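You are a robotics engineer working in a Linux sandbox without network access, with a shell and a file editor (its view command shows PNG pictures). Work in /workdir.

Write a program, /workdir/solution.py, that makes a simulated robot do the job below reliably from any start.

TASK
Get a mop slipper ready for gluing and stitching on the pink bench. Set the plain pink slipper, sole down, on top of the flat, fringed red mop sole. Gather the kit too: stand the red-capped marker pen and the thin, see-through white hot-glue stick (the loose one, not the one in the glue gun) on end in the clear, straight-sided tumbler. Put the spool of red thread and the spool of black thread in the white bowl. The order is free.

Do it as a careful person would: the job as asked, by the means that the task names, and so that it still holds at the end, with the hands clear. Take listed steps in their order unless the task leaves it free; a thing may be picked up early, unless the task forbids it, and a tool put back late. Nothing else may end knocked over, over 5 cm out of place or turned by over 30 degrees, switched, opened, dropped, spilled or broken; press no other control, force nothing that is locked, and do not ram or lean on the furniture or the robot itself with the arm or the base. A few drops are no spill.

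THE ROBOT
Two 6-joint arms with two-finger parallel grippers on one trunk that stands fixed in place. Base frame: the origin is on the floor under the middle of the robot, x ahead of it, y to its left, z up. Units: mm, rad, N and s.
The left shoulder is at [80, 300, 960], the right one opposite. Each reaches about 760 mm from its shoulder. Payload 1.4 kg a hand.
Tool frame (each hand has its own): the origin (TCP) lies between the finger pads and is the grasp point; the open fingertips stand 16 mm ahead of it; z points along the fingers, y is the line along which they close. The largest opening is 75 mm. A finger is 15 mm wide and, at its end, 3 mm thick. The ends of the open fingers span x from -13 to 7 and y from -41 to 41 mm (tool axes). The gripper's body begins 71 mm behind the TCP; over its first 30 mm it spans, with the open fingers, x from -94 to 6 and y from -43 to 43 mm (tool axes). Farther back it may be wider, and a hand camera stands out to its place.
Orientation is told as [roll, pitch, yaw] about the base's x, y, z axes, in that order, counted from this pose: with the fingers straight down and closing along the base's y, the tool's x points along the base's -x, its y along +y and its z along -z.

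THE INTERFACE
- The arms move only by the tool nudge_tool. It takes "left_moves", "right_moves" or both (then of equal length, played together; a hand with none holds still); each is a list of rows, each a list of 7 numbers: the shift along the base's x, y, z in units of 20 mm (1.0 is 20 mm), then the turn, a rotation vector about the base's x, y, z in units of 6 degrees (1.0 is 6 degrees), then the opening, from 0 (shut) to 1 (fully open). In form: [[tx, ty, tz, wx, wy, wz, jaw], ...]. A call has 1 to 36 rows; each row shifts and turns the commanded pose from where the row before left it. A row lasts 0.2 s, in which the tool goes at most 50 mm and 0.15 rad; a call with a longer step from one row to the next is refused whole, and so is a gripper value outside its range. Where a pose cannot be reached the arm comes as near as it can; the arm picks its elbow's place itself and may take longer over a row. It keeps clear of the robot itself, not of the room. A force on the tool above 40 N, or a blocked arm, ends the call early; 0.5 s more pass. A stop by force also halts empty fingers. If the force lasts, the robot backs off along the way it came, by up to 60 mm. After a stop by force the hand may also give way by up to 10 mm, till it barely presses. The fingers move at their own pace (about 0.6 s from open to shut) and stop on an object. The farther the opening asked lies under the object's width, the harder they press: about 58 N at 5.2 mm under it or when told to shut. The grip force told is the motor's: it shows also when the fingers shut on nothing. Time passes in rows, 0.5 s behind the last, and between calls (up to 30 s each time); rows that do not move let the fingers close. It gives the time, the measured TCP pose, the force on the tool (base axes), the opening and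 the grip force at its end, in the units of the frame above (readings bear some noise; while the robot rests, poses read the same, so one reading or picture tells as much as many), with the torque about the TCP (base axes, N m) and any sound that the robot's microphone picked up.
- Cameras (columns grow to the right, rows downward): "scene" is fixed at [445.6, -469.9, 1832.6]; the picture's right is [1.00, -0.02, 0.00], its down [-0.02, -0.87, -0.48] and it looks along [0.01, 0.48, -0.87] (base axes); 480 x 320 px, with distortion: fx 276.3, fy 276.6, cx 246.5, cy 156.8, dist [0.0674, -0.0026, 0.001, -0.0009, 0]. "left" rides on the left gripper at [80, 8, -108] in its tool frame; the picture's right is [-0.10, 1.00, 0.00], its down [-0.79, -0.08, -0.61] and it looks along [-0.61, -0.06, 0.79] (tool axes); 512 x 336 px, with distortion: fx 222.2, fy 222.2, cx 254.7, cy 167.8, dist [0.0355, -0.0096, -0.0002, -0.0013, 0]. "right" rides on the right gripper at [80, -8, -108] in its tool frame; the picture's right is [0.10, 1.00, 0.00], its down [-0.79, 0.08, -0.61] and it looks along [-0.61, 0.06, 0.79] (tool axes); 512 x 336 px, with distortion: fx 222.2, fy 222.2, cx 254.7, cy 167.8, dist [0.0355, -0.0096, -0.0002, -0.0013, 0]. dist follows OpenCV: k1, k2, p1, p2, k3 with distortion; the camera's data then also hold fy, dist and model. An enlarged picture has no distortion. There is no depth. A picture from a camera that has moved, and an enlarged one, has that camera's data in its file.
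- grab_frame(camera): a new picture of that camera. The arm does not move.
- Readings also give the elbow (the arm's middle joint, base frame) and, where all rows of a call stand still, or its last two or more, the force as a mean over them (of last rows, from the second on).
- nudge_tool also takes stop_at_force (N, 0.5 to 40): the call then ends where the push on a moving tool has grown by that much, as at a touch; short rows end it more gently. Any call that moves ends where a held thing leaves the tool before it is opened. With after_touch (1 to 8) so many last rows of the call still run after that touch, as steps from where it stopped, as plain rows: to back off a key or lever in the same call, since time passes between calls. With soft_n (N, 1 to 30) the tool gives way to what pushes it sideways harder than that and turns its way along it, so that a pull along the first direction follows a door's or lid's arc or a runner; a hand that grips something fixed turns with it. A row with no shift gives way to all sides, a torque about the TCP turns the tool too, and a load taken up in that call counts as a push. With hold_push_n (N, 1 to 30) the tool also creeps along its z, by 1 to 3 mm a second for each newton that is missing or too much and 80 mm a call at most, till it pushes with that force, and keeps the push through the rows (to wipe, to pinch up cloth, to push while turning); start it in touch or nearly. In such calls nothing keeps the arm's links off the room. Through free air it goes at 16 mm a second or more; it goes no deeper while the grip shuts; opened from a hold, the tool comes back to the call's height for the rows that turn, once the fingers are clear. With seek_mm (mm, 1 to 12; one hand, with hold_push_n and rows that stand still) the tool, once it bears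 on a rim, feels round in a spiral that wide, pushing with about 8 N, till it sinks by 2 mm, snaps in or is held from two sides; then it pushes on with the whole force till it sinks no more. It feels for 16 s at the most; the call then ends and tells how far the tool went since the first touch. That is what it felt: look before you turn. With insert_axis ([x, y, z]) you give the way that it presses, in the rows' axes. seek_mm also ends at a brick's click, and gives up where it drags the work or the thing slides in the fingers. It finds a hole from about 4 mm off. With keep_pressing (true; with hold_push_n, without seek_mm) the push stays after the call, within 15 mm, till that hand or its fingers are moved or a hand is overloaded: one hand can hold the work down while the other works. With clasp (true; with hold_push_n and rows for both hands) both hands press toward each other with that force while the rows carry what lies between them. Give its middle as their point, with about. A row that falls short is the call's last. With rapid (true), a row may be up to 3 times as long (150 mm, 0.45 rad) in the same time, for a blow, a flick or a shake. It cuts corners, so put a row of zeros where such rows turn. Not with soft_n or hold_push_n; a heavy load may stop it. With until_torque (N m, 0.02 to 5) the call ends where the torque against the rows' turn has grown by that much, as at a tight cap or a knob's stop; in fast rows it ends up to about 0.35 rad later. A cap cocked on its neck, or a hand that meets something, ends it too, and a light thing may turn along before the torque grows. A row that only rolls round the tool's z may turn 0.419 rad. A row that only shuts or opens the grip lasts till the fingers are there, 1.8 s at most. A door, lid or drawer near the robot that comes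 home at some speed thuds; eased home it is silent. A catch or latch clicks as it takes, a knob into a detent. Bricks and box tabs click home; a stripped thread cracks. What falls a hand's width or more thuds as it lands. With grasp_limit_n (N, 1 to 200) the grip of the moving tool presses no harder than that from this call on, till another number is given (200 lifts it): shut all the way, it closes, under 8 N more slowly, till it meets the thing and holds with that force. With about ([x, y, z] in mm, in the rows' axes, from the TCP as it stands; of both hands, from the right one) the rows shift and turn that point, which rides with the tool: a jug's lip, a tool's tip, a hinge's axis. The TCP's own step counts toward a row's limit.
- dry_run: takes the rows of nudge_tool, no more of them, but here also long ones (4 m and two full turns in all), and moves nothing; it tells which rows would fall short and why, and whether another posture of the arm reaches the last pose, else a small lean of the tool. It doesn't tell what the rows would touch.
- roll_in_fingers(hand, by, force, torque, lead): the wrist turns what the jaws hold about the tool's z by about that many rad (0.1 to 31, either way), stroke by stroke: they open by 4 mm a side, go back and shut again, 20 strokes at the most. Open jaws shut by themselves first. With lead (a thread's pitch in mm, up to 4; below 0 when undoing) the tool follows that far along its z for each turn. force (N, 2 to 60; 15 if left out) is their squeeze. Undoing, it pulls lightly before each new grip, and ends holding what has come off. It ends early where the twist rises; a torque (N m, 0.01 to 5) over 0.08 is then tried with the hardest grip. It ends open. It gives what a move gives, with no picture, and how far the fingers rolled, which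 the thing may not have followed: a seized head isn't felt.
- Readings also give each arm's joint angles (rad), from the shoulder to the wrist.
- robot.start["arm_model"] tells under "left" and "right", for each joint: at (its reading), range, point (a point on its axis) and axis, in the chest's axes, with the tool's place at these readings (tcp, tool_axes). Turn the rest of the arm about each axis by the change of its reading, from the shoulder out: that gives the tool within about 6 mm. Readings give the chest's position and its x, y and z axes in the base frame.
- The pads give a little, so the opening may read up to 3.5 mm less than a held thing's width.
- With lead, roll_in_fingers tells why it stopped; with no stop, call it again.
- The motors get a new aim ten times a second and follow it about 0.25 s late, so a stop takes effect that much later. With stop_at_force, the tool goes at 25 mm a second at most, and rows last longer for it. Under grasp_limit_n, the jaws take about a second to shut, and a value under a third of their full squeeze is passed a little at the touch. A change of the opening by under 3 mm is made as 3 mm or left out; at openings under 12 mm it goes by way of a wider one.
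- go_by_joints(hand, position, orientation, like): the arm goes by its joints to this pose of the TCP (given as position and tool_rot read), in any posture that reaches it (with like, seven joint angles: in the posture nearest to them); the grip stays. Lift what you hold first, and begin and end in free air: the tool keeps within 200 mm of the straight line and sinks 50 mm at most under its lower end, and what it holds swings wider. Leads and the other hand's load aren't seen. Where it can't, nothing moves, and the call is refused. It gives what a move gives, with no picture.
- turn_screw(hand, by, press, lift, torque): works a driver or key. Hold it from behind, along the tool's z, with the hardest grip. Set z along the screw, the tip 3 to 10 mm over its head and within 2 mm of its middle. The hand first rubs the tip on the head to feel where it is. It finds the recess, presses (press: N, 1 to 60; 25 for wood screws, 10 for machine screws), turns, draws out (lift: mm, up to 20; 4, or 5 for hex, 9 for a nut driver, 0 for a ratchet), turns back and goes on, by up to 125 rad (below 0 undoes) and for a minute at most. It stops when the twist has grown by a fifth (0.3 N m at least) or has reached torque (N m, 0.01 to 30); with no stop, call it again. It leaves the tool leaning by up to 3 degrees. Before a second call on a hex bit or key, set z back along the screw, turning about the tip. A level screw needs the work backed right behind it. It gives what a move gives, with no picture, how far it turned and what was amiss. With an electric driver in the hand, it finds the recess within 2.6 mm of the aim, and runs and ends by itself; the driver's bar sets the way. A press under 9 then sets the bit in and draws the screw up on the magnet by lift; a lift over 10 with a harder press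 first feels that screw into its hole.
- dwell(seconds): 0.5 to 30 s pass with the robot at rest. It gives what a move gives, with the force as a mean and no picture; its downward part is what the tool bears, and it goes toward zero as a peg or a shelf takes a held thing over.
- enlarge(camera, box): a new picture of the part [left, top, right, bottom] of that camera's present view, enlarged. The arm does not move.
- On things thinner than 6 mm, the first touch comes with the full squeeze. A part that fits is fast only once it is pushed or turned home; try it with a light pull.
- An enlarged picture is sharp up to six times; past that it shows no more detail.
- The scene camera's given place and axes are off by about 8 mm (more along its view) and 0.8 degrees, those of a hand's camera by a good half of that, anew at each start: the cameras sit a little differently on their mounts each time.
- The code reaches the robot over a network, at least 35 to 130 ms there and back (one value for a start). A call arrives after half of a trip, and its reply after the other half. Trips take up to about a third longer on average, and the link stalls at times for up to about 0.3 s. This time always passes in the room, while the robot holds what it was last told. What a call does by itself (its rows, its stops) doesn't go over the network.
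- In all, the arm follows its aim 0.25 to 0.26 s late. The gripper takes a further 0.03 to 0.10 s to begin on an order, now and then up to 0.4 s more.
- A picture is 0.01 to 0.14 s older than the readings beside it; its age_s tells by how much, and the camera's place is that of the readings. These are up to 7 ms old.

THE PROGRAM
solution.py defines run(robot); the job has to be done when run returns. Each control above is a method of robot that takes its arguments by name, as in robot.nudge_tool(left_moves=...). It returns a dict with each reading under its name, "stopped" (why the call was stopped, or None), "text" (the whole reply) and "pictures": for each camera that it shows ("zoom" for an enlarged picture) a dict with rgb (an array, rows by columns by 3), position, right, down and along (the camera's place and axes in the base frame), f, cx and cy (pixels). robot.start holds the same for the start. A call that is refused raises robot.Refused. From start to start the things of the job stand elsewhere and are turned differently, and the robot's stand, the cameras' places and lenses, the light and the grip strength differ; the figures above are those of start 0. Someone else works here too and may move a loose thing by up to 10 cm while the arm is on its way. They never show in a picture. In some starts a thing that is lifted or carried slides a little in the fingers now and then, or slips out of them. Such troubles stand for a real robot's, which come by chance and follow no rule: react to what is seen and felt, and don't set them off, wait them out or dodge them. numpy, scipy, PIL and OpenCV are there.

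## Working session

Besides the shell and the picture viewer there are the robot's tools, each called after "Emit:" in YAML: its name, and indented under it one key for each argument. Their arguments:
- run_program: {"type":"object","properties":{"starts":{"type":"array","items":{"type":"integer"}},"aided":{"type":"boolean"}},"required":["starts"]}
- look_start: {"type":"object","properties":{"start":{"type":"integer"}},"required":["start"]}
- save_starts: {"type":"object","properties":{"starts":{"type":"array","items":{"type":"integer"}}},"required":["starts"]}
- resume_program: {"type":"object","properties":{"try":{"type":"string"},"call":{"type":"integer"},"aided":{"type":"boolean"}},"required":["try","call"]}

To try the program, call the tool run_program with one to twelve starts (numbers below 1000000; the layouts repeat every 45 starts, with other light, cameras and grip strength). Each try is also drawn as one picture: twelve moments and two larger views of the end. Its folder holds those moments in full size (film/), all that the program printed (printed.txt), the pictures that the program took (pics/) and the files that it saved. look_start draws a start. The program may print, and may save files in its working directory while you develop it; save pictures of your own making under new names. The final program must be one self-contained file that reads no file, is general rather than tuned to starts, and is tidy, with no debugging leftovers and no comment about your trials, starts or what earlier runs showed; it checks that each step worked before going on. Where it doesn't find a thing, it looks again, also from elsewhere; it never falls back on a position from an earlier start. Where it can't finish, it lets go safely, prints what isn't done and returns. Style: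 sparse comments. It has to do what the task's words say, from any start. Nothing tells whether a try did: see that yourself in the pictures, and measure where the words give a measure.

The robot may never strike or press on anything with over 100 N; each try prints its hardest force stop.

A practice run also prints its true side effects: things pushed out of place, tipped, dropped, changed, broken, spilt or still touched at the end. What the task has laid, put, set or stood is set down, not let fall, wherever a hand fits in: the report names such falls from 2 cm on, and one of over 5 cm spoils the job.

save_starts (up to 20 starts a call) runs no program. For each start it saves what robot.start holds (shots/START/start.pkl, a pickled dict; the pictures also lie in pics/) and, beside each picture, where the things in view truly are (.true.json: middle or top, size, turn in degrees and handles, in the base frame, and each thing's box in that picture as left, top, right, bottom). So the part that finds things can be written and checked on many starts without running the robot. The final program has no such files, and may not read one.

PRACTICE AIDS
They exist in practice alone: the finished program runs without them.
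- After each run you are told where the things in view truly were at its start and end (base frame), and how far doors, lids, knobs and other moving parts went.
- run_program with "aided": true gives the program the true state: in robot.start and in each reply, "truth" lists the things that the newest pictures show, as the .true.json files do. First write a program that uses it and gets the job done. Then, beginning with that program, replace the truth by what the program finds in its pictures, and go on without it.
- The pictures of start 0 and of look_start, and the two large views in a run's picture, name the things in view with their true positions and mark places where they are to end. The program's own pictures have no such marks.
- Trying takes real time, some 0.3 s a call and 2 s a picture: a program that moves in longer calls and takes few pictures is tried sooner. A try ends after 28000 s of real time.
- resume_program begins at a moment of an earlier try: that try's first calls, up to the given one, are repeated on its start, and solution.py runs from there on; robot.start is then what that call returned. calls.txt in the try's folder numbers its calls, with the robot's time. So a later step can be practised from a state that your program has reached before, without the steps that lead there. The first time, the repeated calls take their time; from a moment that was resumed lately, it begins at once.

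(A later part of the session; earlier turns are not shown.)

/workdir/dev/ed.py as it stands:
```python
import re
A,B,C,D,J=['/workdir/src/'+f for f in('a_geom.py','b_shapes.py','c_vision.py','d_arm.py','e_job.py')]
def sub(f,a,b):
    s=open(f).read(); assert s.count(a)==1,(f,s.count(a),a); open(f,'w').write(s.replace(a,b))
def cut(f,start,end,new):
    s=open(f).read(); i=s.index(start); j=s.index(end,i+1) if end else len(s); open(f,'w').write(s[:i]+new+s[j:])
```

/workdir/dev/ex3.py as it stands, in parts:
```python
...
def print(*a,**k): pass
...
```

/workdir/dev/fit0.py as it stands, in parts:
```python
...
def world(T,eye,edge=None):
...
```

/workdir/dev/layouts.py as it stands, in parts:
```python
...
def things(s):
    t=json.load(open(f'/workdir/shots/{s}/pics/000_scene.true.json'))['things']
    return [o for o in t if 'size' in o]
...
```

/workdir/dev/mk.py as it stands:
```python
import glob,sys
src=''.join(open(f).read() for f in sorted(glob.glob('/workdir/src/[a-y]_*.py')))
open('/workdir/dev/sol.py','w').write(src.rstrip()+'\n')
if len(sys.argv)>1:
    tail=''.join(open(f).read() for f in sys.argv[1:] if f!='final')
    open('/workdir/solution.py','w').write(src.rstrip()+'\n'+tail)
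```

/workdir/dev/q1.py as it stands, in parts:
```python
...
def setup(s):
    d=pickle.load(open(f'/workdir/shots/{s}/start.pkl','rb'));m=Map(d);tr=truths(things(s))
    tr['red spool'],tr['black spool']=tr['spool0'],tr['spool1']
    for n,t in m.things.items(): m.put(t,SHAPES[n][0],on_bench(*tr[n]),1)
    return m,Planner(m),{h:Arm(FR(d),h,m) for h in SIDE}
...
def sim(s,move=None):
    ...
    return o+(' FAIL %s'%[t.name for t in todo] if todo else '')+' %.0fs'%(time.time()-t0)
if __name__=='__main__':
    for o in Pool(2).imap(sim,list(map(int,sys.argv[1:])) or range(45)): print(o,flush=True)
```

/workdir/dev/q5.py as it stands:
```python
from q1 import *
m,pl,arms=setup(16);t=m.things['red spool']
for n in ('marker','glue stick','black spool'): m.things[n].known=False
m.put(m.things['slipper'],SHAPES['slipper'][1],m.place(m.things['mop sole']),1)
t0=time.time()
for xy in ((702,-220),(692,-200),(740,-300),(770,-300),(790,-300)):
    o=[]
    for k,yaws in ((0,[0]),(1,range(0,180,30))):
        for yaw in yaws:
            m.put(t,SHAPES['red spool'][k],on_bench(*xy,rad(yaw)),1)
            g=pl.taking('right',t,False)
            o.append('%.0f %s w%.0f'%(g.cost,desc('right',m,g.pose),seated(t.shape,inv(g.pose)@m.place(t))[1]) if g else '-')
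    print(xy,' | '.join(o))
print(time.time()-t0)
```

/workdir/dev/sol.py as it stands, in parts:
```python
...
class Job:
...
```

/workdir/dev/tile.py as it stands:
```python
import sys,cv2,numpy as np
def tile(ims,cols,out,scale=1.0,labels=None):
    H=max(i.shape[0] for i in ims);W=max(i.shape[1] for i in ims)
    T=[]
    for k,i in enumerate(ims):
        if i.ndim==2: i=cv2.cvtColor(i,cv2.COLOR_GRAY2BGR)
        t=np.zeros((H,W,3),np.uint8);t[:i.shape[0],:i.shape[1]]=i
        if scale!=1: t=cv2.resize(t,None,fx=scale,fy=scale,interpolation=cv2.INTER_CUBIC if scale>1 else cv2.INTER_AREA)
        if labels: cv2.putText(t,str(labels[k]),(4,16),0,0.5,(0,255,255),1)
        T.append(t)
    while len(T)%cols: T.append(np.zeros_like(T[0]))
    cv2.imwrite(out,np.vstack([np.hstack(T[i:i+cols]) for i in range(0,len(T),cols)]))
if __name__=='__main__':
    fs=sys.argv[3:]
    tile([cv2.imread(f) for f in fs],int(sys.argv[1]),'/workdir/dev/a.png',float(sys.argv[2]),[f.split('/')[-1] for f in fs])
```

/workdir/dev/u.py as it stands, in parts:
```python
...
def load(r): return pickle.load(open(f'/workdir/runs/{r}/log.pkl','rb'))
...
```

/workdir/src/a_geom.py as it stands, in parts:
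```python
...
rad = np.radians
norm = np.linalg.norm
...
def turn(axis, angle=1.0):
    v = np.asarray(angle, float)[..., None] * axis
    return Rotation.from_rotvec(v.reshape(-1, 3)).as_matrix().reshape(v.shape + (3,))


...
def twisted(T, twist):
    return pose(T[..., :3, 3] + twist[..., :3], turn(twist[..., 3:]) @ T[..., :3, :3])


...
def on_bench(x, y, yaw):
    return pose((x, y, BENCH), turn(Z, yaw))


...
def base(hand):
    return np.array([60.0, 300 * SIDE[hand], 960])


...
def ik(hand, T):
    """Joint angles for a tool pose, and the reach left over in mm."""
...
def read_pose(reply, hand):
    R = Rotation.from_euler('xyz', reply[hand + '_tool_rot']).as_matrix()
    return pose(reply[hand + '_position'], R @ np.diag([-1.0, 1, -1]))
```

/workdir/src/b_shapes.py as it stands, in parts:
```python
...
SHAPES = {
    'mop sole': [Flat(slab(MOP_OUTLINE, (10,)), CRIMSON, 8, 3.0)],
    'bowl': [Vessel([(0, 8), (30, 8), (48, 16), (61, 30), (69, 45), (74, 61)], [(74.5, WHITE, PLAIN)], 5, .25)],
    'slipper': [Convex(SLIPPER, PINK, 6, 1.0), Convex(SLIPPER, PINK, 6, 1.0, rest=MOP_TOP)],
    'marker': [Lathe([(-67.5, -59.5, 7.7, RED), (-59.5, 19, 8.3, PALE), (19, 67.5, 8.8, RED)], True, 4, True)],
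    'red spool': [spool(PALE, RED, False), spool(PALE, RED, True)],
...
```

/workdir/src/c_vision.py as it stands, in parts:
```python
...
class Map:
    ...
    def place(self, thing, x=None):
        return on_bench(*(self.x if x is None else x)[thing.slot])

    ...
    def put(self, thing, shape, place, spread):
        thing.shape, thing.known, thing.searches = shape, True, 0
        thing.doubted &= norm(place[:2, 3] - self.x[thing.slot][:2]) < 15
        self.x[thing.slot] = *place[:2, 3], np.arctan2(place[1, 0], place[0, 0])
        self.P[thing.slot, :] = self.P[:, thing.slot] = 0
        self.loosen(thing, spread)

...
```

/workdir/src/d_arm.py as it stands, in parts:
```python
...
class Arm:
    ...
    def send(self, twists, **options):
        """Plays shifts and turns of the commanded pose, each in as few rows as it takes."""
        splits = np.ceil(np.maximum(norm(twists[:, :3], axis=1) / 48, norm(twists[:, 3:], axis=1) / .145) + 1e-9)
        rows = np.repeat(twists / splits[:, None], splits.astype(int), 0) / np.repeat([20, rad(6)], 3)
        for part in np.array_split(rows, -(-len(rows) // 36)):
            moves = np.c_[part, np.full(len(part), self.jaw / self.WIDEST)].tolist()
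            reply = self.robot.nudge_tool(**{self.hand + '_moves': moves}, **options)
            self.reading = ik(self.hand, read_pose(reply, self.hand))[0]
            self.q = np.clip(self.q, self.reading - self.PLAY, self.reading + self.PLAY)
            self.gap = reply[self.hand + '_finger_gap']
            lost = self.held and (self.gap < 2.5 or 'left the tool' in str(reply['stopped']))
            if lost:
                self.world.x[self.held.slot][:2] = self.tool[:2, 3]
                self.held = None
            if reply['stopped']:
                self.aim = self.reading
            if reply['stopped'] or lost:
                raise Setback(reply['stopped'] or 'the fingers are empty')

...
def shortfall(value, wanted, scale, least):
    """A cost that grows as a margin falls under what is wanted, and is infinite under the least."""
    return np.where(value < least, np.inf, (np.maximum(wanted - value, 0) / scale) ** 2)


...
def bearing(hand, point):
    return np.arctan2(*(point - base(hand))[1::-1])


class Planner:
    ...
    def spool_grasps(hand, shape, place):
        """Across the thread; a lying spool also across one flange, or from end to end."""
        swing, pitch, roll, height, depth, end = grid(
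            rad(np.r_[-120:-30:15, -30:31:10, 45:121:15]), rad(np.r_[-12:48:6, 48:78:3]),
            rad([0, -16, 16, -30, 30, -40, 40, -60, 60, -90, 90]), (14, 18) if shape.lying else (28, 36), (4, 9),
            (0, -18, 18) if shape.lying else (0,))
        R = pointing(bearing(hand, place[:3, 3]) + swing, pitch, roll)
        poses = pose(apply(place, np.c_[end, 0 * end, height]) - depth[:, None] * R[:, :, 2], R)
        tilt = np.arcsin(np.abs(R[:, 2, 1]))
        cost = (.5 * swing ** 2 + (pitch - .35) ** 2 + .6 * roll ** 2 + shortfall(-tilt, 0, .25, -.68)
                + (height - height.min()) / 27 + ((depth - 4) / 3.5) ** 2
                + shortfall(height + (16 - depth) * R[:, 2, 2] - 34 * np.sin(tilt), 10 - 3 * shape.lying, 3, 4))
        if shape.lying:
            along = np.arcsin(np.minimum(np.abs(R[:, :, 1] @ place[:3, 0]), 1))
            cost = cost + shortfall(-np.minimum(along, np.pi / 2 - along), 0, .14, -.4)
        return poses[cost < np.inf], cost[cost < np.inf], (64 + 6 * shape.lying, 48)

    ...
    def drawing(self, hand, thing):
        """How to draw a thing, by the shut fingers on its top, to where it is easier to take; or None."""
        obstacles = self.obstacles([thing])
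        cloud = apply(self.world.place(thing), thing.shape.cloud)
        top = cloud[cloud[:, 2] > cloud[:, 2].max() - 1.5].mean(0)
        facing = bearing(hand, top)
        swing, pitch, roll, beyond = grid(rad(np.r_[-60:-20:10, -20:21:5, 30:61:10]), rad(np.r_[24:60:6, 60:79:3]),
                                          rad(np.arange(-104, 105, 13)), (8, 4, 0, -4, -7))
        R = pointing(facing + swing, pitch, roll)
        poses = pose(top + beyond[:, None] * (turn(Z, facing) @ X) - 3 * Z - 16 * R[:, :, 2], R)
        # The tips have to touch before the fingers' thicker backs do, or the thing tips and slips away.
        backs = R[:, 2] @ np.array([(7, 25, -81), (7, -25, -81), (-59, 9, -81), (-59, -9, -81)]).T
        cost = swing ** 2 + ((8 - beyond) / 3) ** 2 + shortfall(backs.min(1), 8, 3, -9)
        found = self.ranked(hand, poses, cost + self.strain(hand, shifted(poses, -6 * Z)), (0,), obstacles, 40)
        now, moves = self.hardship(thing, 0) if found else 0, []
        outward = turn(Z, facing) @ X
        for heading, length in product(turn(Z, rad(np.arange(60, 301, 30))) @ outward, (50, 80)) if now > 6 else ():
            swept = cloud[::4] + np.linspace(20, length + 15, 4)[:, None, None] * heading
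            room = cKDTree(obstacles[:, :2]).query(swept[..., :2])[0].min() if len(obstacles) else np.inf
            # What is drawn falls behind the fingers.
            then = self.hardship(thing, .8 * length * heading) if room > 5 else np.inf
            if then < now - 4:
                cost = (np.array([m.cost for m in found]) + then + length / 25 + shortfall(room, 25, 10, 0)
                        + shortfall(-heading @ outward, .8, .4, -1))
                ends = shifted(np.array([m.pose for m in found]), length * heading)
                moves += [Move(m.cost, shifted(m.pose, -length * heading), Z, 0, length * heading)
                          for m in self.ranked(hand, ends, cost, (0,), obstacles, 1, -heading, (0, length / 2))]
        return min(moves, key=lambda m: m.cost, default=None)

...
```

```bash
cd /workdir/dev && python3 - <<'E'
from ed import *
sub(D,'''            cost = cost + shortfall(-np.minimum(along, np.pi / 2 - along), 0, .14, -.4)
''','''            askew = np.where(end == 0, np.minimum(along, np.pi / 2 - along), along)
            cost = cost + shortfall(-askew, 0, .14, -.4) + np.abs(end) / 3
''')
sub(D,'''        facing = bearing(hand, top)
''','''        facing = bearing(hand, top)
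        outward = turn(Z, facing) @ X
        if thing.shape.lying:
            axis = self.world.place(thing)[:3, 0]
            top = top - 10 * (axis @ outward) * axis
''')
sub(D,'''top + beyond[:, None] * (turn(Z, facing) @ X) - 3 * Z''','''top + beyond[:, None] * outward - 3 * Z''')
sub(D,'''        outward = turn(Z, facing) @ X
        for heading''','''        # Drawn sideways, a thing may topple and roll, which at the edge of reach would lose it.
        risk = 1 + max(norm((top - base(hand))[:2]) - 700, 0) / 3
        for heading''')
sub(D,'''                        + shortfall(-heading @ outward, .8, .4, -1))''','''                        + risk * shortfall(-heading @ outward, .8, .4, -1))''')
E
python3 mk.py; python3 q5.py; python3 q1.py 4 9 16 18 39 41
cat > q7.py <<'E'
from q1 import *
def one(a):
    s,x,y,yaw=a
    def move(m): m.put(m.things['red spool'],SHAPES['red spool'][1],on_bench(x,y,rad(yaw)),1)
    return str(a)+sim(s,move)
if __name__=='__main__':
    for o in Pool(2).imap(one,[(39,796,15,173),(39,740,0,160),(39,740,10,100),(39,745,5,130)]): print(o,flush=True)
E
python3 q7.py
```

```text
(702, -220) 2 p57r-36 w28 | 30 p54r0 w28 | 9 p51r-9 w28 | 12 p51r-39 w28 | - | 19 p54r-23 w43 | 22 p54r-23 w43
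(692, -200) 15 p63r-83 w28 | - | - | 19 p51r-26 w28 | - | - | -
(740, -300) 1 p51r0 w28 | 5 p48r0 w28 | 7 p51r-30 w28 | 9 p51r15 w43 | 8 p48r0 w43 | 9 p51r-15 w43 | 8 p51r30 w28
(770, -300) 2 p57r0 w28 | 12 p51r0 w28 | 14 p54r-22 w28 | 18 p54r22 w43 | 17 p54r0 w43 | 18 p54r-22 w43 | 14 p54r22 w28
(790, -300) 8 p63r34 w28 | - | - | - | - | - | -
24.462217569351196
 4 s b g | re 20+2 p59r21>p54r0 m 14s
 9 s bL g | re 6+5 p59r15>p54r0 m 13s
16 s b g | DRAW re right 9 p69r52 [-25. -76.] tip[ 8.  2. 40.] r m 20s
18 s b g m | DRAW re right 43 p72r91 [-48. -64.] tip[-4. -2. 40.] | re 8+2 p63r-40>p49r0 21s
39 s b g | DRAW re left 20 p72r-55 [-46.  20.] tip[ 4. -2. 40.] | reL 8+3 p63r34>p54r65 m 19s
41 s b g | re 11+3 p59r-19>p54r0 m 19s
(39, 796, 15, 173)39 s b g m | DRAW re left 74 p69r-79 [-31.  39.] tip[-16.   4.  24.] | DRAW re left 19 p59r-98 [-52.  61.] tip[-2. -2. 24.] | reL 11+4 p51r15>p16r58 28s
(39, 740, 0, 160)39 s b g m | DRAW re left 26 p63r59 [-9. 80.] tip[-2.  0. 24.] | reL 16+4 p51r22>p5r-41 24s
(39, 740, 10, 100)39 s b g m | DRAW re left 29 p63r-88 [-48.  64.] tip[ 6.  2. 24.] | reL 12+4 p51r39>p16r58 23s
(39, 745, 5, 130)39 s b g m | DRAW re left 15 p59r-82 [-30.  40.] tip[ 2.  4. 24.] | reL 10+4 p54r22>p16r58 22s
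```

```bash
cd /workdir/dev && cat > only.py <<'E'

_init = Job.__init__
def _only(self, robot):
    _init(self, robot); self.items = [self.world.things['red spool']]
Job.__init__ = _only
E
python3 mk.py tail.py only.py; cd ..; python3 -c "import solution"
```

```text
(no output)
```

Emit:
run_program:
  starts: [3054,264,309,354,399,444,243,288,333,378]
  aided: true

```text
start 3054: the program ran to its end; ended at 228 s after 85 calls; force stops 0; side effects: none; picture: runs/028_start3054/film.png
truly, at the start (base frame, mm): thread spool middle [764.0, -13.0, 821.0], turned -22.0 degrees; white bowl middle [521.0, 82.0, 831.0], turned 87.0 degrees; thread spool middle [542.0, -188.0, 821.0], turned 112.0 degrees; glue stick middle [466.0, -164.0, 803.0], turned 77.0 degrees; tumbler middle [674.0, -95.0, 855.0], turned -120.0 degrees; marker pen middle [523.0, -300.0, 809.0], turned 57.0 degrees; right-foot plain slipper middle [600.0, 261.0, 834.0], turned 0.0 degrees; mop sole middle [583.0, 486.0, 808.0], turned 2.0 degrees; craft drawer middle [670.0, 350.0, 673.0], slid to 0.0 (shut 0.0, open 340.0); mending drawer middle [670.0, -183.0, 673.0], slid to 0.0 (shut 0.0, open 340.0)
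truly, at the end (base frame, mm): thread spool middle [714.0, -22.0, 814.0], turned -177.0 degrees; white bowl middle [521.0, 82.0, 831.0], turned 87.0 degrees; thread spool middle [542.0, -188.0, 821.0], turned 112.0 degrees; glue stick middle [466.0, -164.0, 803.0], turned 77.0 degrees; tumbler middle [674.0, -95.0, 855.0], turned -120.0 degrees; marker pen middle [523.0, -300.0, 809.0], turned 57.0 degrees; right-foot plain slipper middle [600.0, 261.0, 834.0], turned 0.0 degrees; mop sole middle [583.0, 486.0, 808.0], turned 2.0 degrees
truly, parts that move: craft drawer slides from 0 (shut) to 340 (open) mm: 0 at the start, 0 to 0 on the way, 0 at the end; mending drawer slides from 0 (shut) to 340 (open) mm: 0 at the start, 0 to 0 on the way, 0 at the end; glue gun trigger slides from 0 (shut) to 14 (open) mm: -0 at the start, -0 to -0 on the way, -0 at the end; loaded glue stick slides from 0 (shut) to 80 (open) mm: 0 at the start, 0 to 0 on the way, 0 at the end; glue gun switch slides from 0 (shut) to 12 (open) mm: 0 at the start, 0 to 0 on the way, 0 at the end
Not done: the red spool is not in its place (bowl).

start 264: the program ran to its end; ended at 209 s after 101 calls; force stops 0; side effects: none; picture: runs/028_start264/film.png
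truly, at the start (base frame, mm): thread spool middle [764.0, -13.0, 821.0], turned -22.0 degrees; white bowl middle [521.0, 82.0, 831.0], turned 87.0 degrees; thread spool middle [542.0, -188.0, 821.0], turned 112.0 degrees; glue stick middle [466.0, -164.0, 803.0], turned 77.0 degrees; tumbler middle [674.0, -95.0, 855.0], turned -120.0 degrees; marker pen middle [523.0, -300.0, 809.0], turned 57.0 degrees; right-foot plain slipper middle [600.0, 261.0, 834.0], turned 0.0 degrees; mop sole middle [583.0, 486.0, 808.0], turned 2.0 degrees; craft drawer middle [670.0, 350.0, 673.0], slid to 0.0 (shut 0.0, open 340.0); mending drawer middle [670.0, -183.0, 673.0], slid to 0.0 (shut 0.0, open 340.0)
truly, at the end (base frame, mm): thread spool middle [543.0, 91.0, 831.0], turned -60.0 degrees; white bowl middle [521.0, 82.0, 831.0], turned 87.0 degrees; thread spool middle [542.0, -188.0, 821.0], turned 112.0 degrees; glue stick middle [466.0, -164.0, 803.0], turned 77.0 degrees; tumbler middle [674.0, -95.0, 855.0], turned -120.0 degrees; marker pen middle [523.0, -300.0, 809.0], turned 57.0 degrees; right-foot plain slipper middle [600.0, 261.0, 834.0], turned 0.0 degrees; mop sole middle [583.0, 486.0, 808.0], turned 2.0 degrees
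truly, parts that move: craft drawer slides from 0 (shut) to 340 (open) mm: 0 at the start, 0 to 0 on the way, 0 at the end; mending drawer slides from 0 (shut) to 340 (open) mm: 0 at the start, 0 to 0 on the way, 0 at the end; glue gun trigger slides from 0 (shut) to 14 (open) mm: -0 at the start, -0 to -0 on the way, -0 at the end; loaded glue stick slides from 0 (shut) to 80 (open) mm: 0 at the start, 0 to 0 on the way, 0 at the end; glue gun switch slides from 0 (shut) to 12 (open) mm: 0 at the start, 0 to 0 on the way, 0 at the end

start 309: the program ran to its end; ended at 167 s after 81 calls; force stops 0; side effects: none; picture: runs/028_start309/film.png
truly, at the start (base frame, mm): thread spool middle [764.0, -13.0, 821.0], turned -22.0 degrees; white bowl middle [521.0, 82.0, 831.0], turned 87.0 degrees; thread spool middle [542.0, -188.0, 821.0], turned 112.0 degrees; glue stick middle [466.0, -164.0, 803.0], turned 77.0 degrees; tumbler middle [674.0, -95.0, 855.0], turned -120.0 degrees; marker pen middle [523.0, -300.0, 809.0], turned 57.0 degrees; right-foot plain slipper middle [600.0, 261.0, 834.0], turned 0.0 degrees; mop sole middle [583.0, 486.0, 808.0], turned 2.0 degrees; craft drawer middle [670.0, 350.0, 673.0], slid to 0.0 (shut 0.0, open 340.0); mending drawer middle [670.0, -183.0, 673.0], slid to 0.0 (shut 0.0, open 340.0)
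truly, at the end (base frame, mm): thread spool middle [542.0, 93.0, 831.0], turned -53.0 degrees; white bowl middle [521.0, 82.0, 831.0], turned 87.0 degrees; thread spool middle [542.0, -188.0, 821.0], turned 112.0 degrees; glue stick middle [466.0, -164.0, 803.0], turned 77.0 degrees; tumbler middle [674.0, -95.0, 855.0], turned -120.0 degrees; marker pen middle [523.0, -300.0, 809.0], turned 57.0 degrees; right-foot plain slipper middle [600.0, 261.0, 834.0], turned 0.0 degrees; mop sole middle [583.0, 486.0, 808.0], turned 2.0 degrees
truly, parts that move: craft drawer slides from 0 (shut) to 340 (open) mm: 0 at the start, 0 to 0 on the way, 0 at the end; mending drawer slides from 0 (shut) to 340 (open) mm: 0 at the start, 0 to 0 on the way, 0 at the end; glue gun trigger slides from 0 (shut) to 14 (open) mm: -0 at the start, -0 to -0 on the way, -0 at the end; loaded glue stick slides from 0 (shut) to 80 (open) mm: 0 at the start, 0 to 0 on the way, 0 at the end; glue gun switch slides from 0 (shut) to 12 (open) mm: 0 at the start, 0 to 0 on the way, 0 at the end

start 354: the program ran to its end; ended at 228 s after 95 calls; force stops 0; side effects: none; picture: runs/028_start354/film.png
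truly, at the start (base frame, mm): thread spool middle [764.0, -13.0, 821.0], turned -22.0 degrees; white bowl middle [521.0, 82.0, 831.0], turned 87.0 degrees; thread spool middle [542.0, -188.0, 821.0], turned 112.0 degrees; glue stick middle [466.0, -164.0, 803.0], turned 77.0 degrees; tumbler middle [674.0, -95.0, 855.0], turned -120.0 degrees; marker pen middle [523.0, -300.0, 809.0], turned 57.0 degrees; right-foot plain slipper middle [600.0, 261.0, 834.0], turned 0.0 degrees; mop sole middle [583.0, 486.0, 808.0], turned 2.0 degrees; craft drawer middle [670.0, 350.0, 673.0], slid to 0.0 (shut 0.0, open 340.0); mending drawer middle [670.0, -183.0, 673.0], slid to 0.0 (shut 0.0, open 340.0)
truly, at the end (base frame, mm): thread spool middle [783.0, -24.0, 821.0], turned -81.0 degrees; white bowl middle [521.0, 82.0, 831.0], turned 87.0 degrees; thread spool middle [542.0, -188.0, 821.0], turned 112.0 degrees; glue stick middle [466.0, -164.0, 803.0], turned 77.0 degrees; tumbler middle [674.0, -95.0, 855.0], turned -120.0 degrees; marker pen middle [523.0, -300.0, 809.0], turned 57.0 degrees; right-foot plain slipper middle [600.0, 261.0, 834.0], turned 0.0 degrees; mop sole middle [583.0, 486.0, 808.0], turned 2.0 degrees
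truly, parts that move: craft drawer slides from 0 (shut) to 340 (open) mm: 0 at the start, 0 to 0 on the way, 0 at the end; mending drawer slides from 0 (shut) to 340 (open) mm: 0 at the start, 0 to 0 on the way, 0 at the end; glue gun trigger slides from 0 (shut) to 14 (open) mm: -0 at the start, -0 to -0 on the way, -0 at the end; loaded glue stick slides from 0 (shut) to 80 (open) mm: 0 at the start, 0 to 0 on the way, 0 at the end; glue gun switch slides from 0 (shut) to 12 (open) mm: 0 at the start, 0 to 0 on the way, 0 at the end
Not done: the red spool is not in its place (bowl).

start 399: the program ran to its end; ended at 288 s after 129 calls; force stops 0; side effects: none; picture: runs/028_start399/film.png
truly, at the start (base frame, mm): thread spool middle [764.0, -13.0, 821.0], turned -22.0 degrees; white bowl middle [521.0, 82.0, 831.0], turned 87.0 degrees; thread spool middle [542.0, -188.0, 821.0], turned 112.0 degrees; glue stick middle [466.0, -164.0, 803.0], turned 77.0 degrees; tumbler middle [674.0, -95.0, 855.0], turned -120.0 degrees; marker pen middle [523.0, -300.0, 809.0], turned 57.0 degrees; right-foot plain slipper middle [600.0, 261.0, 834.0], turned 0.0 degrees; mop sole middle [583.0, 486.0, 808.0], turned 2.0 degrees; craft drawer middle [670.0, 350.0, 673.0], slid to 0.0 (shut 0.0, open 340.0); mending drawer middle [670.0, -183.0, 673.0], slid to 0.0 (shut 0.0, open 340.0)
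truly, at the end (base frame, mm): thread spool middle [540.0, 94.0, 828.0], turned -47.0 degrees; white bowl middle [521.0, 82.0, 831.0], turned 87.0 degrees; thread spool middle [542.0, -188.0, 821.0], turned 112.0 degrees; glue stick middle [466.0, -164.0, 803.0], turned 77.0 degrees; tumbler middle [674.0, -95.0, 855.0], turned -120.0 degrees; marker pen middle [523.0, -300.0, 809.0], turned 57.0 degrees; right-foot plain slipper middle [600.0, 261.0, 834.0], turned 0.0 degrees; mop sole middle [583.0, 486.0, 808.0], turned 2.0 degrees
truly, parts that move: craft drawer slides from 0 (shut) to 340 (open) mm: 0 at the start, 0 to 0 on the way, 0 at the end; mending drawer slides from 0 (shut) to 340 (open) mm: 0 at the start, 0 to 0 on the way, 0 at the end; glue gun trigger slides from 0 (shut) to 14 (open) mm: -0 at the start, -0 to -0 on the way, -0 at the end; loaded glue stick slides from 0 (shut) to 80 (open) mm: 0 at the start, 0 to 0 on the way, 0 at the end; glue gun switch slides from 0 (shut) to 12 (open) mm: 0 at the start, 0 to 0 on the way, 0 at the end

start 444: the program ran to its end; ended at 210 s after 99 calls; force stops 0; side effects: none; picture: runs/028_start444/film.png
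truly, at the start (base frame, mm): thread spool middle [764.0, -13.0, 821.0], turned -22.0 degrees; white bowl middle [521.0, 82.0, 831.0], turned 87.0 degrees; thread spool middle [542.0, -188.0, 821.0], turned 112.0 degrees; glue stick middle [466.0, -164.0, 803.0], turned 77.0 degrees; tumbler middle [674.0, -95.0, 855.0], turned -120.0 degrees; marker pen middle [523.0, -300.0, 809.0], turned 57.0 degrees; right-foot plain slipper middle [600.0, 261.0, 834.0], turned 0.0 degrees; mop sole middle [583.0, 486.0, 808.0], turned 2.0 degrees; craft drawer middle [670.0, 350.0, 673.0], slid to 0.0 (shut 0.0, open 340.0); mending drawer middle [670.0, -183.0, 673.0], slid to 0.0 (shut 0.0, open 340.0)
truly, at the end (base frame, mm): thread spool middle [541.0, 94.0, 831.0], turned -75.0 degrees; white bowl middle [521.0, 82.0, 831.0], turned 87.0 degrees; thread spool middle [542.0, -188.0, 821.0], turned 112.0 degrees; glue stick middle [466.0, -164.0, 803.0], turned 77.0 degrees; tumbler middle [674.0, -95.0, 855.0], turned -120.0 degrees; marker pen middle [523.0, -300.0, 809.0], turned 57.0 degrees; right-foot plain slipper middle [600.0, 261.0, 834.0], turned 0.0 degrees; mop sole middle [583.0, 486.0, 808.0], turned 2.0 degrees
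truly, parts that move: craft drawer slides from 0 (shut) to 340 (open) mm: 0 at the start, 0 to 0 on the way, 0 at the end; mending drawer slides from 0 (shut) to 340 (open) mm: 0 at the start, 0 to 0 on the way, 0 at the end; glue gun trigger slides from 0 (shut) to 14 (open) mm: -0 at the start, -0 to -0 on the way, -0 at the end; loaded glue stick slides from 0 (shut) to 80 (open) mm: 0 at the start, 0 to 0 on the way, 0 at the end; glue gun switch slides from 0 (shut) to 12 (open) mm: 0 at the start, 0 to 0 on the way, 0 at the end

start 243: the program ran to its end; ended at 80 s after 33 calls; force stops 0; side effects: none; picture: runs/028_start243/film.png
truly, at the start (base frame, mm): thread spool middle [780.0, 11.0, 821.0], turned 148.0 degrees; white bowl middle [590.0, 30.0, 831.0], turned 0.0 degrees; thread spool middle [636.0, -86.0, 821.0], turned 143.0 degrees; glue stick middle [535.0, -114.0, 803.0], turned -46.0 degrees; tumbler middle [777.0, -182.0, 855.0], turned -163.0 degrees; marker pen middle [527.0, -275.0, 809.0], turned 68.0 degrees; right-foot plain slipper middle [650.0, 211.0, 834.0], turned 0.0 degrees; mop sole middle [701.0, 420.0, 808.0], turned 20.0 degrees; craft drawer middle [720.0, 300.0, 673.0], slid to 0.0 (shut 0.0, open 340.0); mending drawer middle [720.0, -233.0, 673.0], slid to 0.0 (shut 0.0, open 340.0)
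truly, at the end (base frame, mm): thread spool middle [780.0, 11.0, 821.0], turned 148.0 degrees; white bowl middle [590.0, 30.0, 831.0], turned 0.0 degrees; thread spool middle [636.0, -86.0, 821.0], turned 143.0 degrees; glue stick middle [535.0, -114.0, 803.0], turned -46.0 degrees; tumbler middle [777.0, -182.0, 855.0], turned -163.0 degrees; marker pen middle [527.0, -275.0, 809.0], turned 68.0 degrees; right-foot plain slipper middle [650.0, 211.0, 834.0], turned 0.0 degrees; mop sole middle [701.0, 420.0, 808.0], turned 20.0 degrees
truly, parts that move: craft drawer slides from 0 (shut) to 340 (open) mm: 0 at the start, 0 to 0 on the way, 0 at the end; mending drawer slides from 0 (shut) to 340 (open) mm: 0 at the start, 0 to 0 on the way, 0 at the end
Not done: the red spool is not in its place (bowl).

start 288: the program ran to its end; ended at 77 s after 33 calls; force stops 0; side effects: none; picture: runs/028_start288/film.png
truly, at the start (base frame, mm): thread spool middle [780.0, 11.0, 821.0], turned 148.0 degrees; white bowl middle [590.0, 30.0, 831.0], turned 0.0 degrees; thread spool middle [636.0, -86.0, 821.0], turned 143.0 degrees; glue stick middle [535.0, -114.0, 803.0], turned -46.0 degrees; tumbler middle [777.0, -182.0, 855.0], turned -163.0 degrees; marker pen middle [527.0, -275.0, 809.0], turned 68.0 degrees; right-foot plain slipper middle [650.0, 211.0, 834.0], turned 0.0 degrees; mop sole middle [701.0, 420.0, 808.0], turned 20.0 degrees; craft drawer middle [720.0, 300.0, 673.0], slid to 0.0 (shut 0.0, open 340.0); mending drawer middle [720.0, -233.0, 673.0], slid to 0.0 (shut 0.0, open 340.0)
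truly, at the end (base frame, mm): thread spool middle [780.0, 11.0, 821.0], turned 148.0 degrees; white bowl middle [590.0, 30.0, 831.0], turned 0.0 degrees; thread spool middle [636.0, -86.0, 821.0], turned 143.0 degrees; glue stick middle [535.0, -114.0, 803.0], turned -46.0 degrees; tumbler middle [777.0, -182.0, 855.0], turned -163.0 degrees; marker pen middle [527.0, -275.0, 809.0], turned 68.0 degrees; right-foot plain slipper middle [650.0, 211.0, 834.0], turned 0.0 degrees; mop sole middle [701.0, 420.0, 808.0], turned 20.0 degrees
truly, parts that move: craft drawer slides from 0 (shut) to 340 (open) mm: 0 at the start, 0 to 0 on the way, 0 at the end; mending drawer slides from 0 (shut) to 340 (open) mm: 0 at the start, 0 to 0 on the way, 0 at the end
Not done: the red spool is not in its place (bowl).

start 333: the program ran to its end; ended at 78 s after 33 calls; force stops 0; side effects: none; picture: runs/028_start333/film.png
truly, at the start (base frame, mm): thread spool middle [780.0, 11.0, 821.0], turned 148.0 degrees; white bowl middle [590.0, 30.0, 831.0], turned 0.0 degrees; thread spool middle [636.0, -86.0, 821.0], turned 143.0 degrees; glue stick middle [535.0, -114.0, 803.0], turned -46.0 degrees; tumbler middle [777.0, -182.0, 855.0], turned -163.0 degrees; marker pen middle [527.0, -275.0, 809.0], turned 68.0 degrees; right-foot plain slipper middle [650.0, 211.0, 834.0], turned 0.0 degrees; mop sole middle [701.0, 420.0, 808.0], turned 20.0 degrees; craft drawer middle [720.0, 300.0, 673.0], slid to 0.0 (shut 0.0, open 340.0); mending drawer middle [720.0, -233.0, 673.0], slid to 0.0 (shut 0.0, open 340.0)
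truly, at the end (base frame, mm): thread spool middle [780.0, 11.0, 821.0], turned 148.0 degrees; white bowl middle [590.0, 30.0, 831.0], turned 0.0 degrees; thread spool middle [636.0, -86.0, 821.0], turned 143.0 degrees; glue stick middle [535.0, -114.0, 803.0], turned -46.0 degrees; tumbler middle [777.0, -182.0, 855.0], turned -163.0 degrees; marker pen middle [527.0, -275.0, 809.0], turned 68.0 degrees; right-foot plain slipper middle [650.0, 211.0, 834.0], turned 0.0 degrees; mop sole middle [701.0, 420.0, 808.0], turned 20.0 degrees
truly, parts that move: craft drawer slides from 0 (shut) to 340 (open) mm: 0 at the start, 0 to 0 on the way, 0 at the end; mending drawer slides from 0 (shut) to 340 (open) mm: 0 at the start, 0 to 0 on the way, 0 at the end
Not done: the red spool is not in its place (bowl).

start 378: the program ran to its end; ended at 90 s after 33 calls; force stops 0; side effects: none; picture: runs/028_start378/film.png
truly, at the start (base frame, mm): thread spool middle [780.0, 11.0, 821.0], turned 148.0 degrees; white bowl middle [590.0, 30.0, 831.0], turned 0.0 degrees; thread spool middle [636.0, -86.0, 821.0], turned 143.0 degrees; glue stick middle [535.0, -114.0, 803.0], turned -46.0 degrees; tumbler middle [777.0, -182.0, 855.0], turned -163.0 degrees; marker pen middle [527.0, -275.0, 809.0], turned 68.0 degrees; right-foot plain slipper middle [650.0, 211.0, 834.0], turned 0.0 degrees; mop sole middle [701.0, 420.0, 808.0], turned 20.0 degrees; craft drawer middle [720.0, 300.0, 673.0], slid to 0.0 (shut 0.0, open 340.0); mending drawer middle [720.0, -233.0, 673.0], slid to 0.0 (shut 0.0, open 340.0)
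truly, at the end (base frame, mm): thread spool middle [780.0, 11.0, 821.0], turned 148.0 degrees; white bowl middle [590.0, 30.0, 831.0], turned 0.0 degrees; thread spool middle [636.0, -86.0, 821.0], turned 143.0 degrees; glue stick middle [535.0, -114.0, 803.0], turned -46.0 degrees; tumbler middle [777.0, -182.0, 855.0], turned -163.0 degrees; marker pen middle [527.0, -275.0, 809.0], turned 68.0 degrees; right-foot plain slipper middle [650.0, 211.0, 834.0], turned 0.0 degrees; mop sole middle [701.0, 420.0, 808.0], turned 20.0 degrees
truly, parts that move: craft drawer slides from 0 (shut) to 340 (open) mm: 0 at the start, 0 to 0 on the way, 0 at the end; mending drawer slides from 0 (shut) to 340 (open) mm: 0 at the start, 0 to 0 on the way, 0 at the end
Not done: the red spool is not in its place (bowl).
```

```bash
cd /workdir/dev && python3 d1.py 028; grep -h -E 'SETBACK|STOPPED' ../runs/028*/notes.txt | cut -c1-120; tail -7 ../runs/028_start3054/notes.txt | cut -c1-150; grep -h -E "go .*n=2" ../runs/028_start354/notes.txt | cut -c1-130
```

```text
028  264 l R767 stand tcp-11 pitch69 haul [-43.  25.] -> R756 stand [-12.   6.]
028  264 l R756 stand tcp -7 pitch66 haul [-43.  25.] -> R740 stand [-16.   4.]
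028 3054 l R770 stand tcp-15 pitch69 haul [-50.  -0.] -> R750 ly +0 [-21.   0.]
028 3054 l R749 ly -0 tcp-15 pitch60 haul [-40.  69.] -> R741 ly+25 [-9. 24.]
028 3054 l R740 ly+24 tcp-14 pitch60 haul [-40. -69.] -> R728 ly-64 [-13. -51.]
028  309 l R771 stand tcp-11 pitch72 haul [-43.  25.] -> R735 stand [-36.  17.]
028  354 l R769 stand tcp-15 pitch69 haul [-43.  25.] -> R778 stand [8. 1.]
028  354 l R778 stand tcp-19 pitch72 haul [-43.  25.] -> R786 stand [ 8. -1.]
028  354 l R786 stand tcp-22 pitch72 haul [-40.  69.] -> R791 stand [ 5. -2.]
028  399 l R772 stand tcp-15 pitch69 haul [-43.  25.] -> R767 stand [-5.  1.]
028  399 l R767 stand tcp-11 pitch69 haul [-50.  -0.] -> R762 stand [-6. -0.]
028  399 l R762 stand tcp -7 pitch69 haul [-43.  25.] -> R755 stand [-7.  7.]
028  399 l R754 stand tcp -6 pitch66 haul [-43.  25.] -> R749 stand [-6.  3.]
028  444 l R772 stand tcp-15 pitch69 haul [-43.  25.] -> R760 stand [-12.   4.]
028  444 l R760 stand tcp -7 pitch69 haul [-43.  25.] -> R737 stand [-23.  12.]
 85 taking [right,red spool,True] ->  
 85 taking [left,red spool,True] ->  
 85 drawing [right,red spool] ->  None
 85 drawing [left,red spool] ->  None
 85 choose  ->  
 85 still_holds [] -> True 
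 86 cpu 142
 38 go [[749.9  -4.9 895.7]] ->  err [ 1.1 -0.4  1.4] F [1.9, -0.6, -1.1] gap 0.0 n=2 
 40 go [[749.9  -4.9 863.7]] ->  err [ 0.6 -0.9  3.3] F [-0.1, -0.5, 2.2] gap 0.0 n=2 
 57 go [[754.   -6.1 894.9]] ->  err [ -1.6   2.9 -14.6] F [0.8, 0.3, 1.3] gap 0.0 n=2 
 60 go [[754.   -6.1 862.9]] ->  err [-0.9  0.1 -1.6] F [5.3, -2.4, -1.7] gap 0.0 n=2 
 81 go [[760.6  -4.9 894.9]] ->  err [ -4.5   0.2 -23.8] F [7.0, -2.6, -3.5] gap 0.0 n=2 
 85 go [[760.6  -4.9 862.9]] ->  err [ -2.7   2.1 -12. ] F [-0.8, 0.3, -1.2] gap 0.0 n=2 
```

```bash
cd /workdir/dev && python3 - <<'E'
from u import *
L=load('028_start354')
h='left';cmd=read_pose(L[0][2],h)
for i,(n,k,r) in enumerate(L):
    if n=='nudge_tool' and h+'_moves' in k:
        for row in k[h+'_moves']: cmd=twisted(cmd,np.array(row[:6])*np.repeat([20,rad(6)],3))
        if 33<i<46 or 50<i<64 or 73<i<90:
            T=read_pose(r,h);qa,sp=ik(h,cmd);q=ik(h,T)[0]
            print(i+1,len(k[h+'_moves']),'spare %.0f'%sp,'q',np.degrees(q).round(1),'aim-q',np.degrees(qa-q).round(2),'cmd-read',(cmd[:3,3]-T[:3,3]).round(0),'z %.0f'%T[2,3])
E
grep -A3 'survey' ../runs/028_start354/notes.txt | cut -c1-200
```

```text
35 34 spare 3 q [-21.1  81.4  11.7  15.6  -1.8 -79.3] aim-q [-0.2   0.78 -0.36 -0.18 -0.17  0.19] cmd-read [-1. -2. -6.] z 901
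38 3 spare 2 q [-21.2  81.6   9.9  19.5  -1.8 -79.6] aim-q [-0.21 -1.27  0.93 -0.24  0.1   0.05] cmd-read [-1. -3.  9.] z 897
39 5 spare 4 q [-21.1  83.2  13.1  14.9  -1.6 -79.4] aim-q [-0.23  0.99  0.6  -0.77  0.19  0.3 ] cmd-read [ -3.  -3. -15.] z 870
40 2 spare 3 q [-21.3  83.6  13.   14.1  -1.9 -79.3] aim-q [-0.05  1.18 -0.08 -0.26  0.34  0.3 ] cmd-read [ -2.  -1. -14.] z 867
43 31 spare 44 q [-18.2  70.5  47.3  -5.5   0.7 -78.4] aim-q [ 0.18 -1.16  0.53 -0.79  0.47  0.25] cmd-read [ 2.  0. 13.] z 832
44 7 spare 44 q [-18.1  64.3  48.4  -0.6   1.1 -78.3] aim-q [ 0.08 -0.68 -0.49  0.66  0.08  0.1 ] cmd-read [ 2.  0. 10.] z 879
45 2 spare 44 q [-18.2  64.3  48.5  -0.8   1.2 -78.3] aim-q [ 0.19 -0.69 -0.64  0.92  0.05  0.1 ] cmd-read [ 2.  2. 10.] z 878
46 8 spare 40 q [-18.1  60.2  45.9   6.6   1.2 -78.3] aim-q [ 0.11 -1.42 -0.38  0.71 -0.04  0.12] cmd-read [ 1.  1. 17.] z 921
54 2 spare 1 q [-21.7  83.1   5.9  17.3  -2.2 -66.6] aim-q [-0.09  1.23 -0.8   1.05  0.44 -0.03] cmd-read [ -3.  -2. -13.] z 912
55 3 spare 0 q [-21.3  85.5   6.2  19.5  -2.  -66.3] aim-q [ 0.27 -0.37 -1.16  0.01  0.4   0.35] cmd-read [ 3.  1. 14.] z 870
56 4 spare 0 q [-21.1  82.4   5.   17.1  -1.9 -66.2] aim-q [ 0.17  0.32 -0.06  0.17  0.03  0.22] cmd-read [ 0.  2. -4.] z 929
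57 5 spare 1 q [-21.4  84.7   6.3  19.2  -2.4 -66.5] aim-q [-0.09 -0.16  0.73 -0.28  0.02 -0.08] cmd-read [-1. -1. -3.] z 880
58 3 spare 1 q [-21.5  88.9   4.6  15.9  -1.9 -66.3] aim-q [-0.17 -1.76  3.74 -2.44  0.2   0.25] cmd-read [-1. -2.  1.] z 853
59 3 spare 2 q [-21.4  88.    6.6  14.2  -2.2 -66.3] aim-q [-0.15 -2.67  3.98 -2.36 -0.23  0.19] cmd-read [-0. -1. 10.] z 854
60 3 spare 2 q [-21.3  86.3   8.6  13.4  -2.  -66.4] aim-q [-0.24 -2.09  2.52 -1.52 -0.26  0.16] cmd-read [-0. -3. 12.] z 863
63 29 spare 41 q [-18.5  71.8  45.3  -8.5   0.5 -65.7] aim-q [ 0.21 -1.27  0.94 -1.02  0.3   0.51] cmd-read [ 1.  2. 12.] z 834
64 7 spare 42 q [-18.5  66.   46.5  -3.2   0.6 -65.4] aim-q [ 0.18 -1.25  0.1   0.22  0.27  0.25] cmd-read [ 1.  1. 14.] z 874
75 22 spare -1 q [-23.7  85.7   5.   17.9  15.6  82.8] aim-q [-0.14  1.19 -5.03  2.23 -0.07  0.16] cmd-read [ 2. -3. 18.] z 893
78 2 spare 0 q [-23.4  84.2   7.8  17.3  15.   82.6] aim-q [ 0.31  2.12 -6.21  3.34 -0.16 -0.39] cmd-read [ 3.  4. 11.] z 891
79 2 spare -0 q [-23.1  83.9   7.8  17.5  15.1  82.4] aim-q [ 0.14  3.49 -7.76  4.54 -0.25 -0.31] cmd-read [2. 2. 2.] z 894
80 2 spare -0 q [-23.5  84.2   5.1  18.7  15.   82.3] aim-q [-0.23  3.21 -5.13  3.11 -0.2   0.19] cmd-read [ -1.  -2. -11.] z 908
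81 3 spare 0 q [-23.7  84.8   9.8  16.5  14.8  82.8] aim-q [-0.08  2.83 -7.84  4.12 -0.03  0.07] cmd-read [ 2. -2. 13.] z 870
82 3 spare -0 q [-23.4  87.4   5.2  13.9  15.1  82.5] aim-q [ 0.33  2.97 -5.18  2.69  0.37 -0.2 ] cmd-read [ 2.  3. -6.] z 885
83 4 spare 0 q [-23.2  89.6   3.7  15.5  15.1  82.2] aim-q [ 0.28  0.89 -0.    1.13 -0.01  0.14] cmd-read [ -2.   5. -16.] z 862
84 2 spare 1 q [-23.3  90.2   5.6  14.5  15.1  82.8] aim-q [ 0.09 -2.18  3.01 -0.03 -0.28  0.09] cmd-read [-1.  3.  3.] z 844
85 4 spare 2 q [-23.4  88.2   7.1  15.8  14.9  82.4] aim-q [-0.   -2.6   3.25 -1.94 -0.16 -0.13] cmd-read [ 1. -0. 14.] z 851
88 19 spare 15 q [-20.4  81.1  27.1  -1.1  18.1  83.5] aim-q [ 0.18 -1.16  0.36 -0.41  0.14  0.45] cmd-read [ 2.  1. 14.] z 845
89 18 spare 34 q [-16.3  74.5  40.6  -7.6  22.   84.6] aim-q [ 0.22 -1.33  1.04 -0.74  0.13  0.73] cmd-read [ 1.  2. 12.] z 846
90 7 spare 35 q [-16.3  68.8  41.3  -2.   22.1  84.9] aim-q [ 0.2  -1.33  1.09  0.27  0.09  0.41] cmd-read [-1.  3.  7.] z 890
 33 survey [] ->  
    left [ 0.1 -0.1 -0.  -0.6 -0.4  0.3  0.7  1.  -0.2] [-0.4  0.5  0.3  0.7  2.6 -0.8]
    right [ 0.1  0.1  0.   3.1 -1.9  2.4 -0.6  1.  -0.2] [ 0.2  1.3  0.5  1.  -4.  -2.5]
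    mop s [582.  487.9   2.1] bowl [520.9  84.2   0. ] slipp [598.4 263.7   0.4] marke [ 524.3 -296.9   57.2] red s [763.8  -9.4   0. ] black [ 543.5 -185.     0. ] tumbl [674.4 -91.6   0. ] glue  [ 4
```

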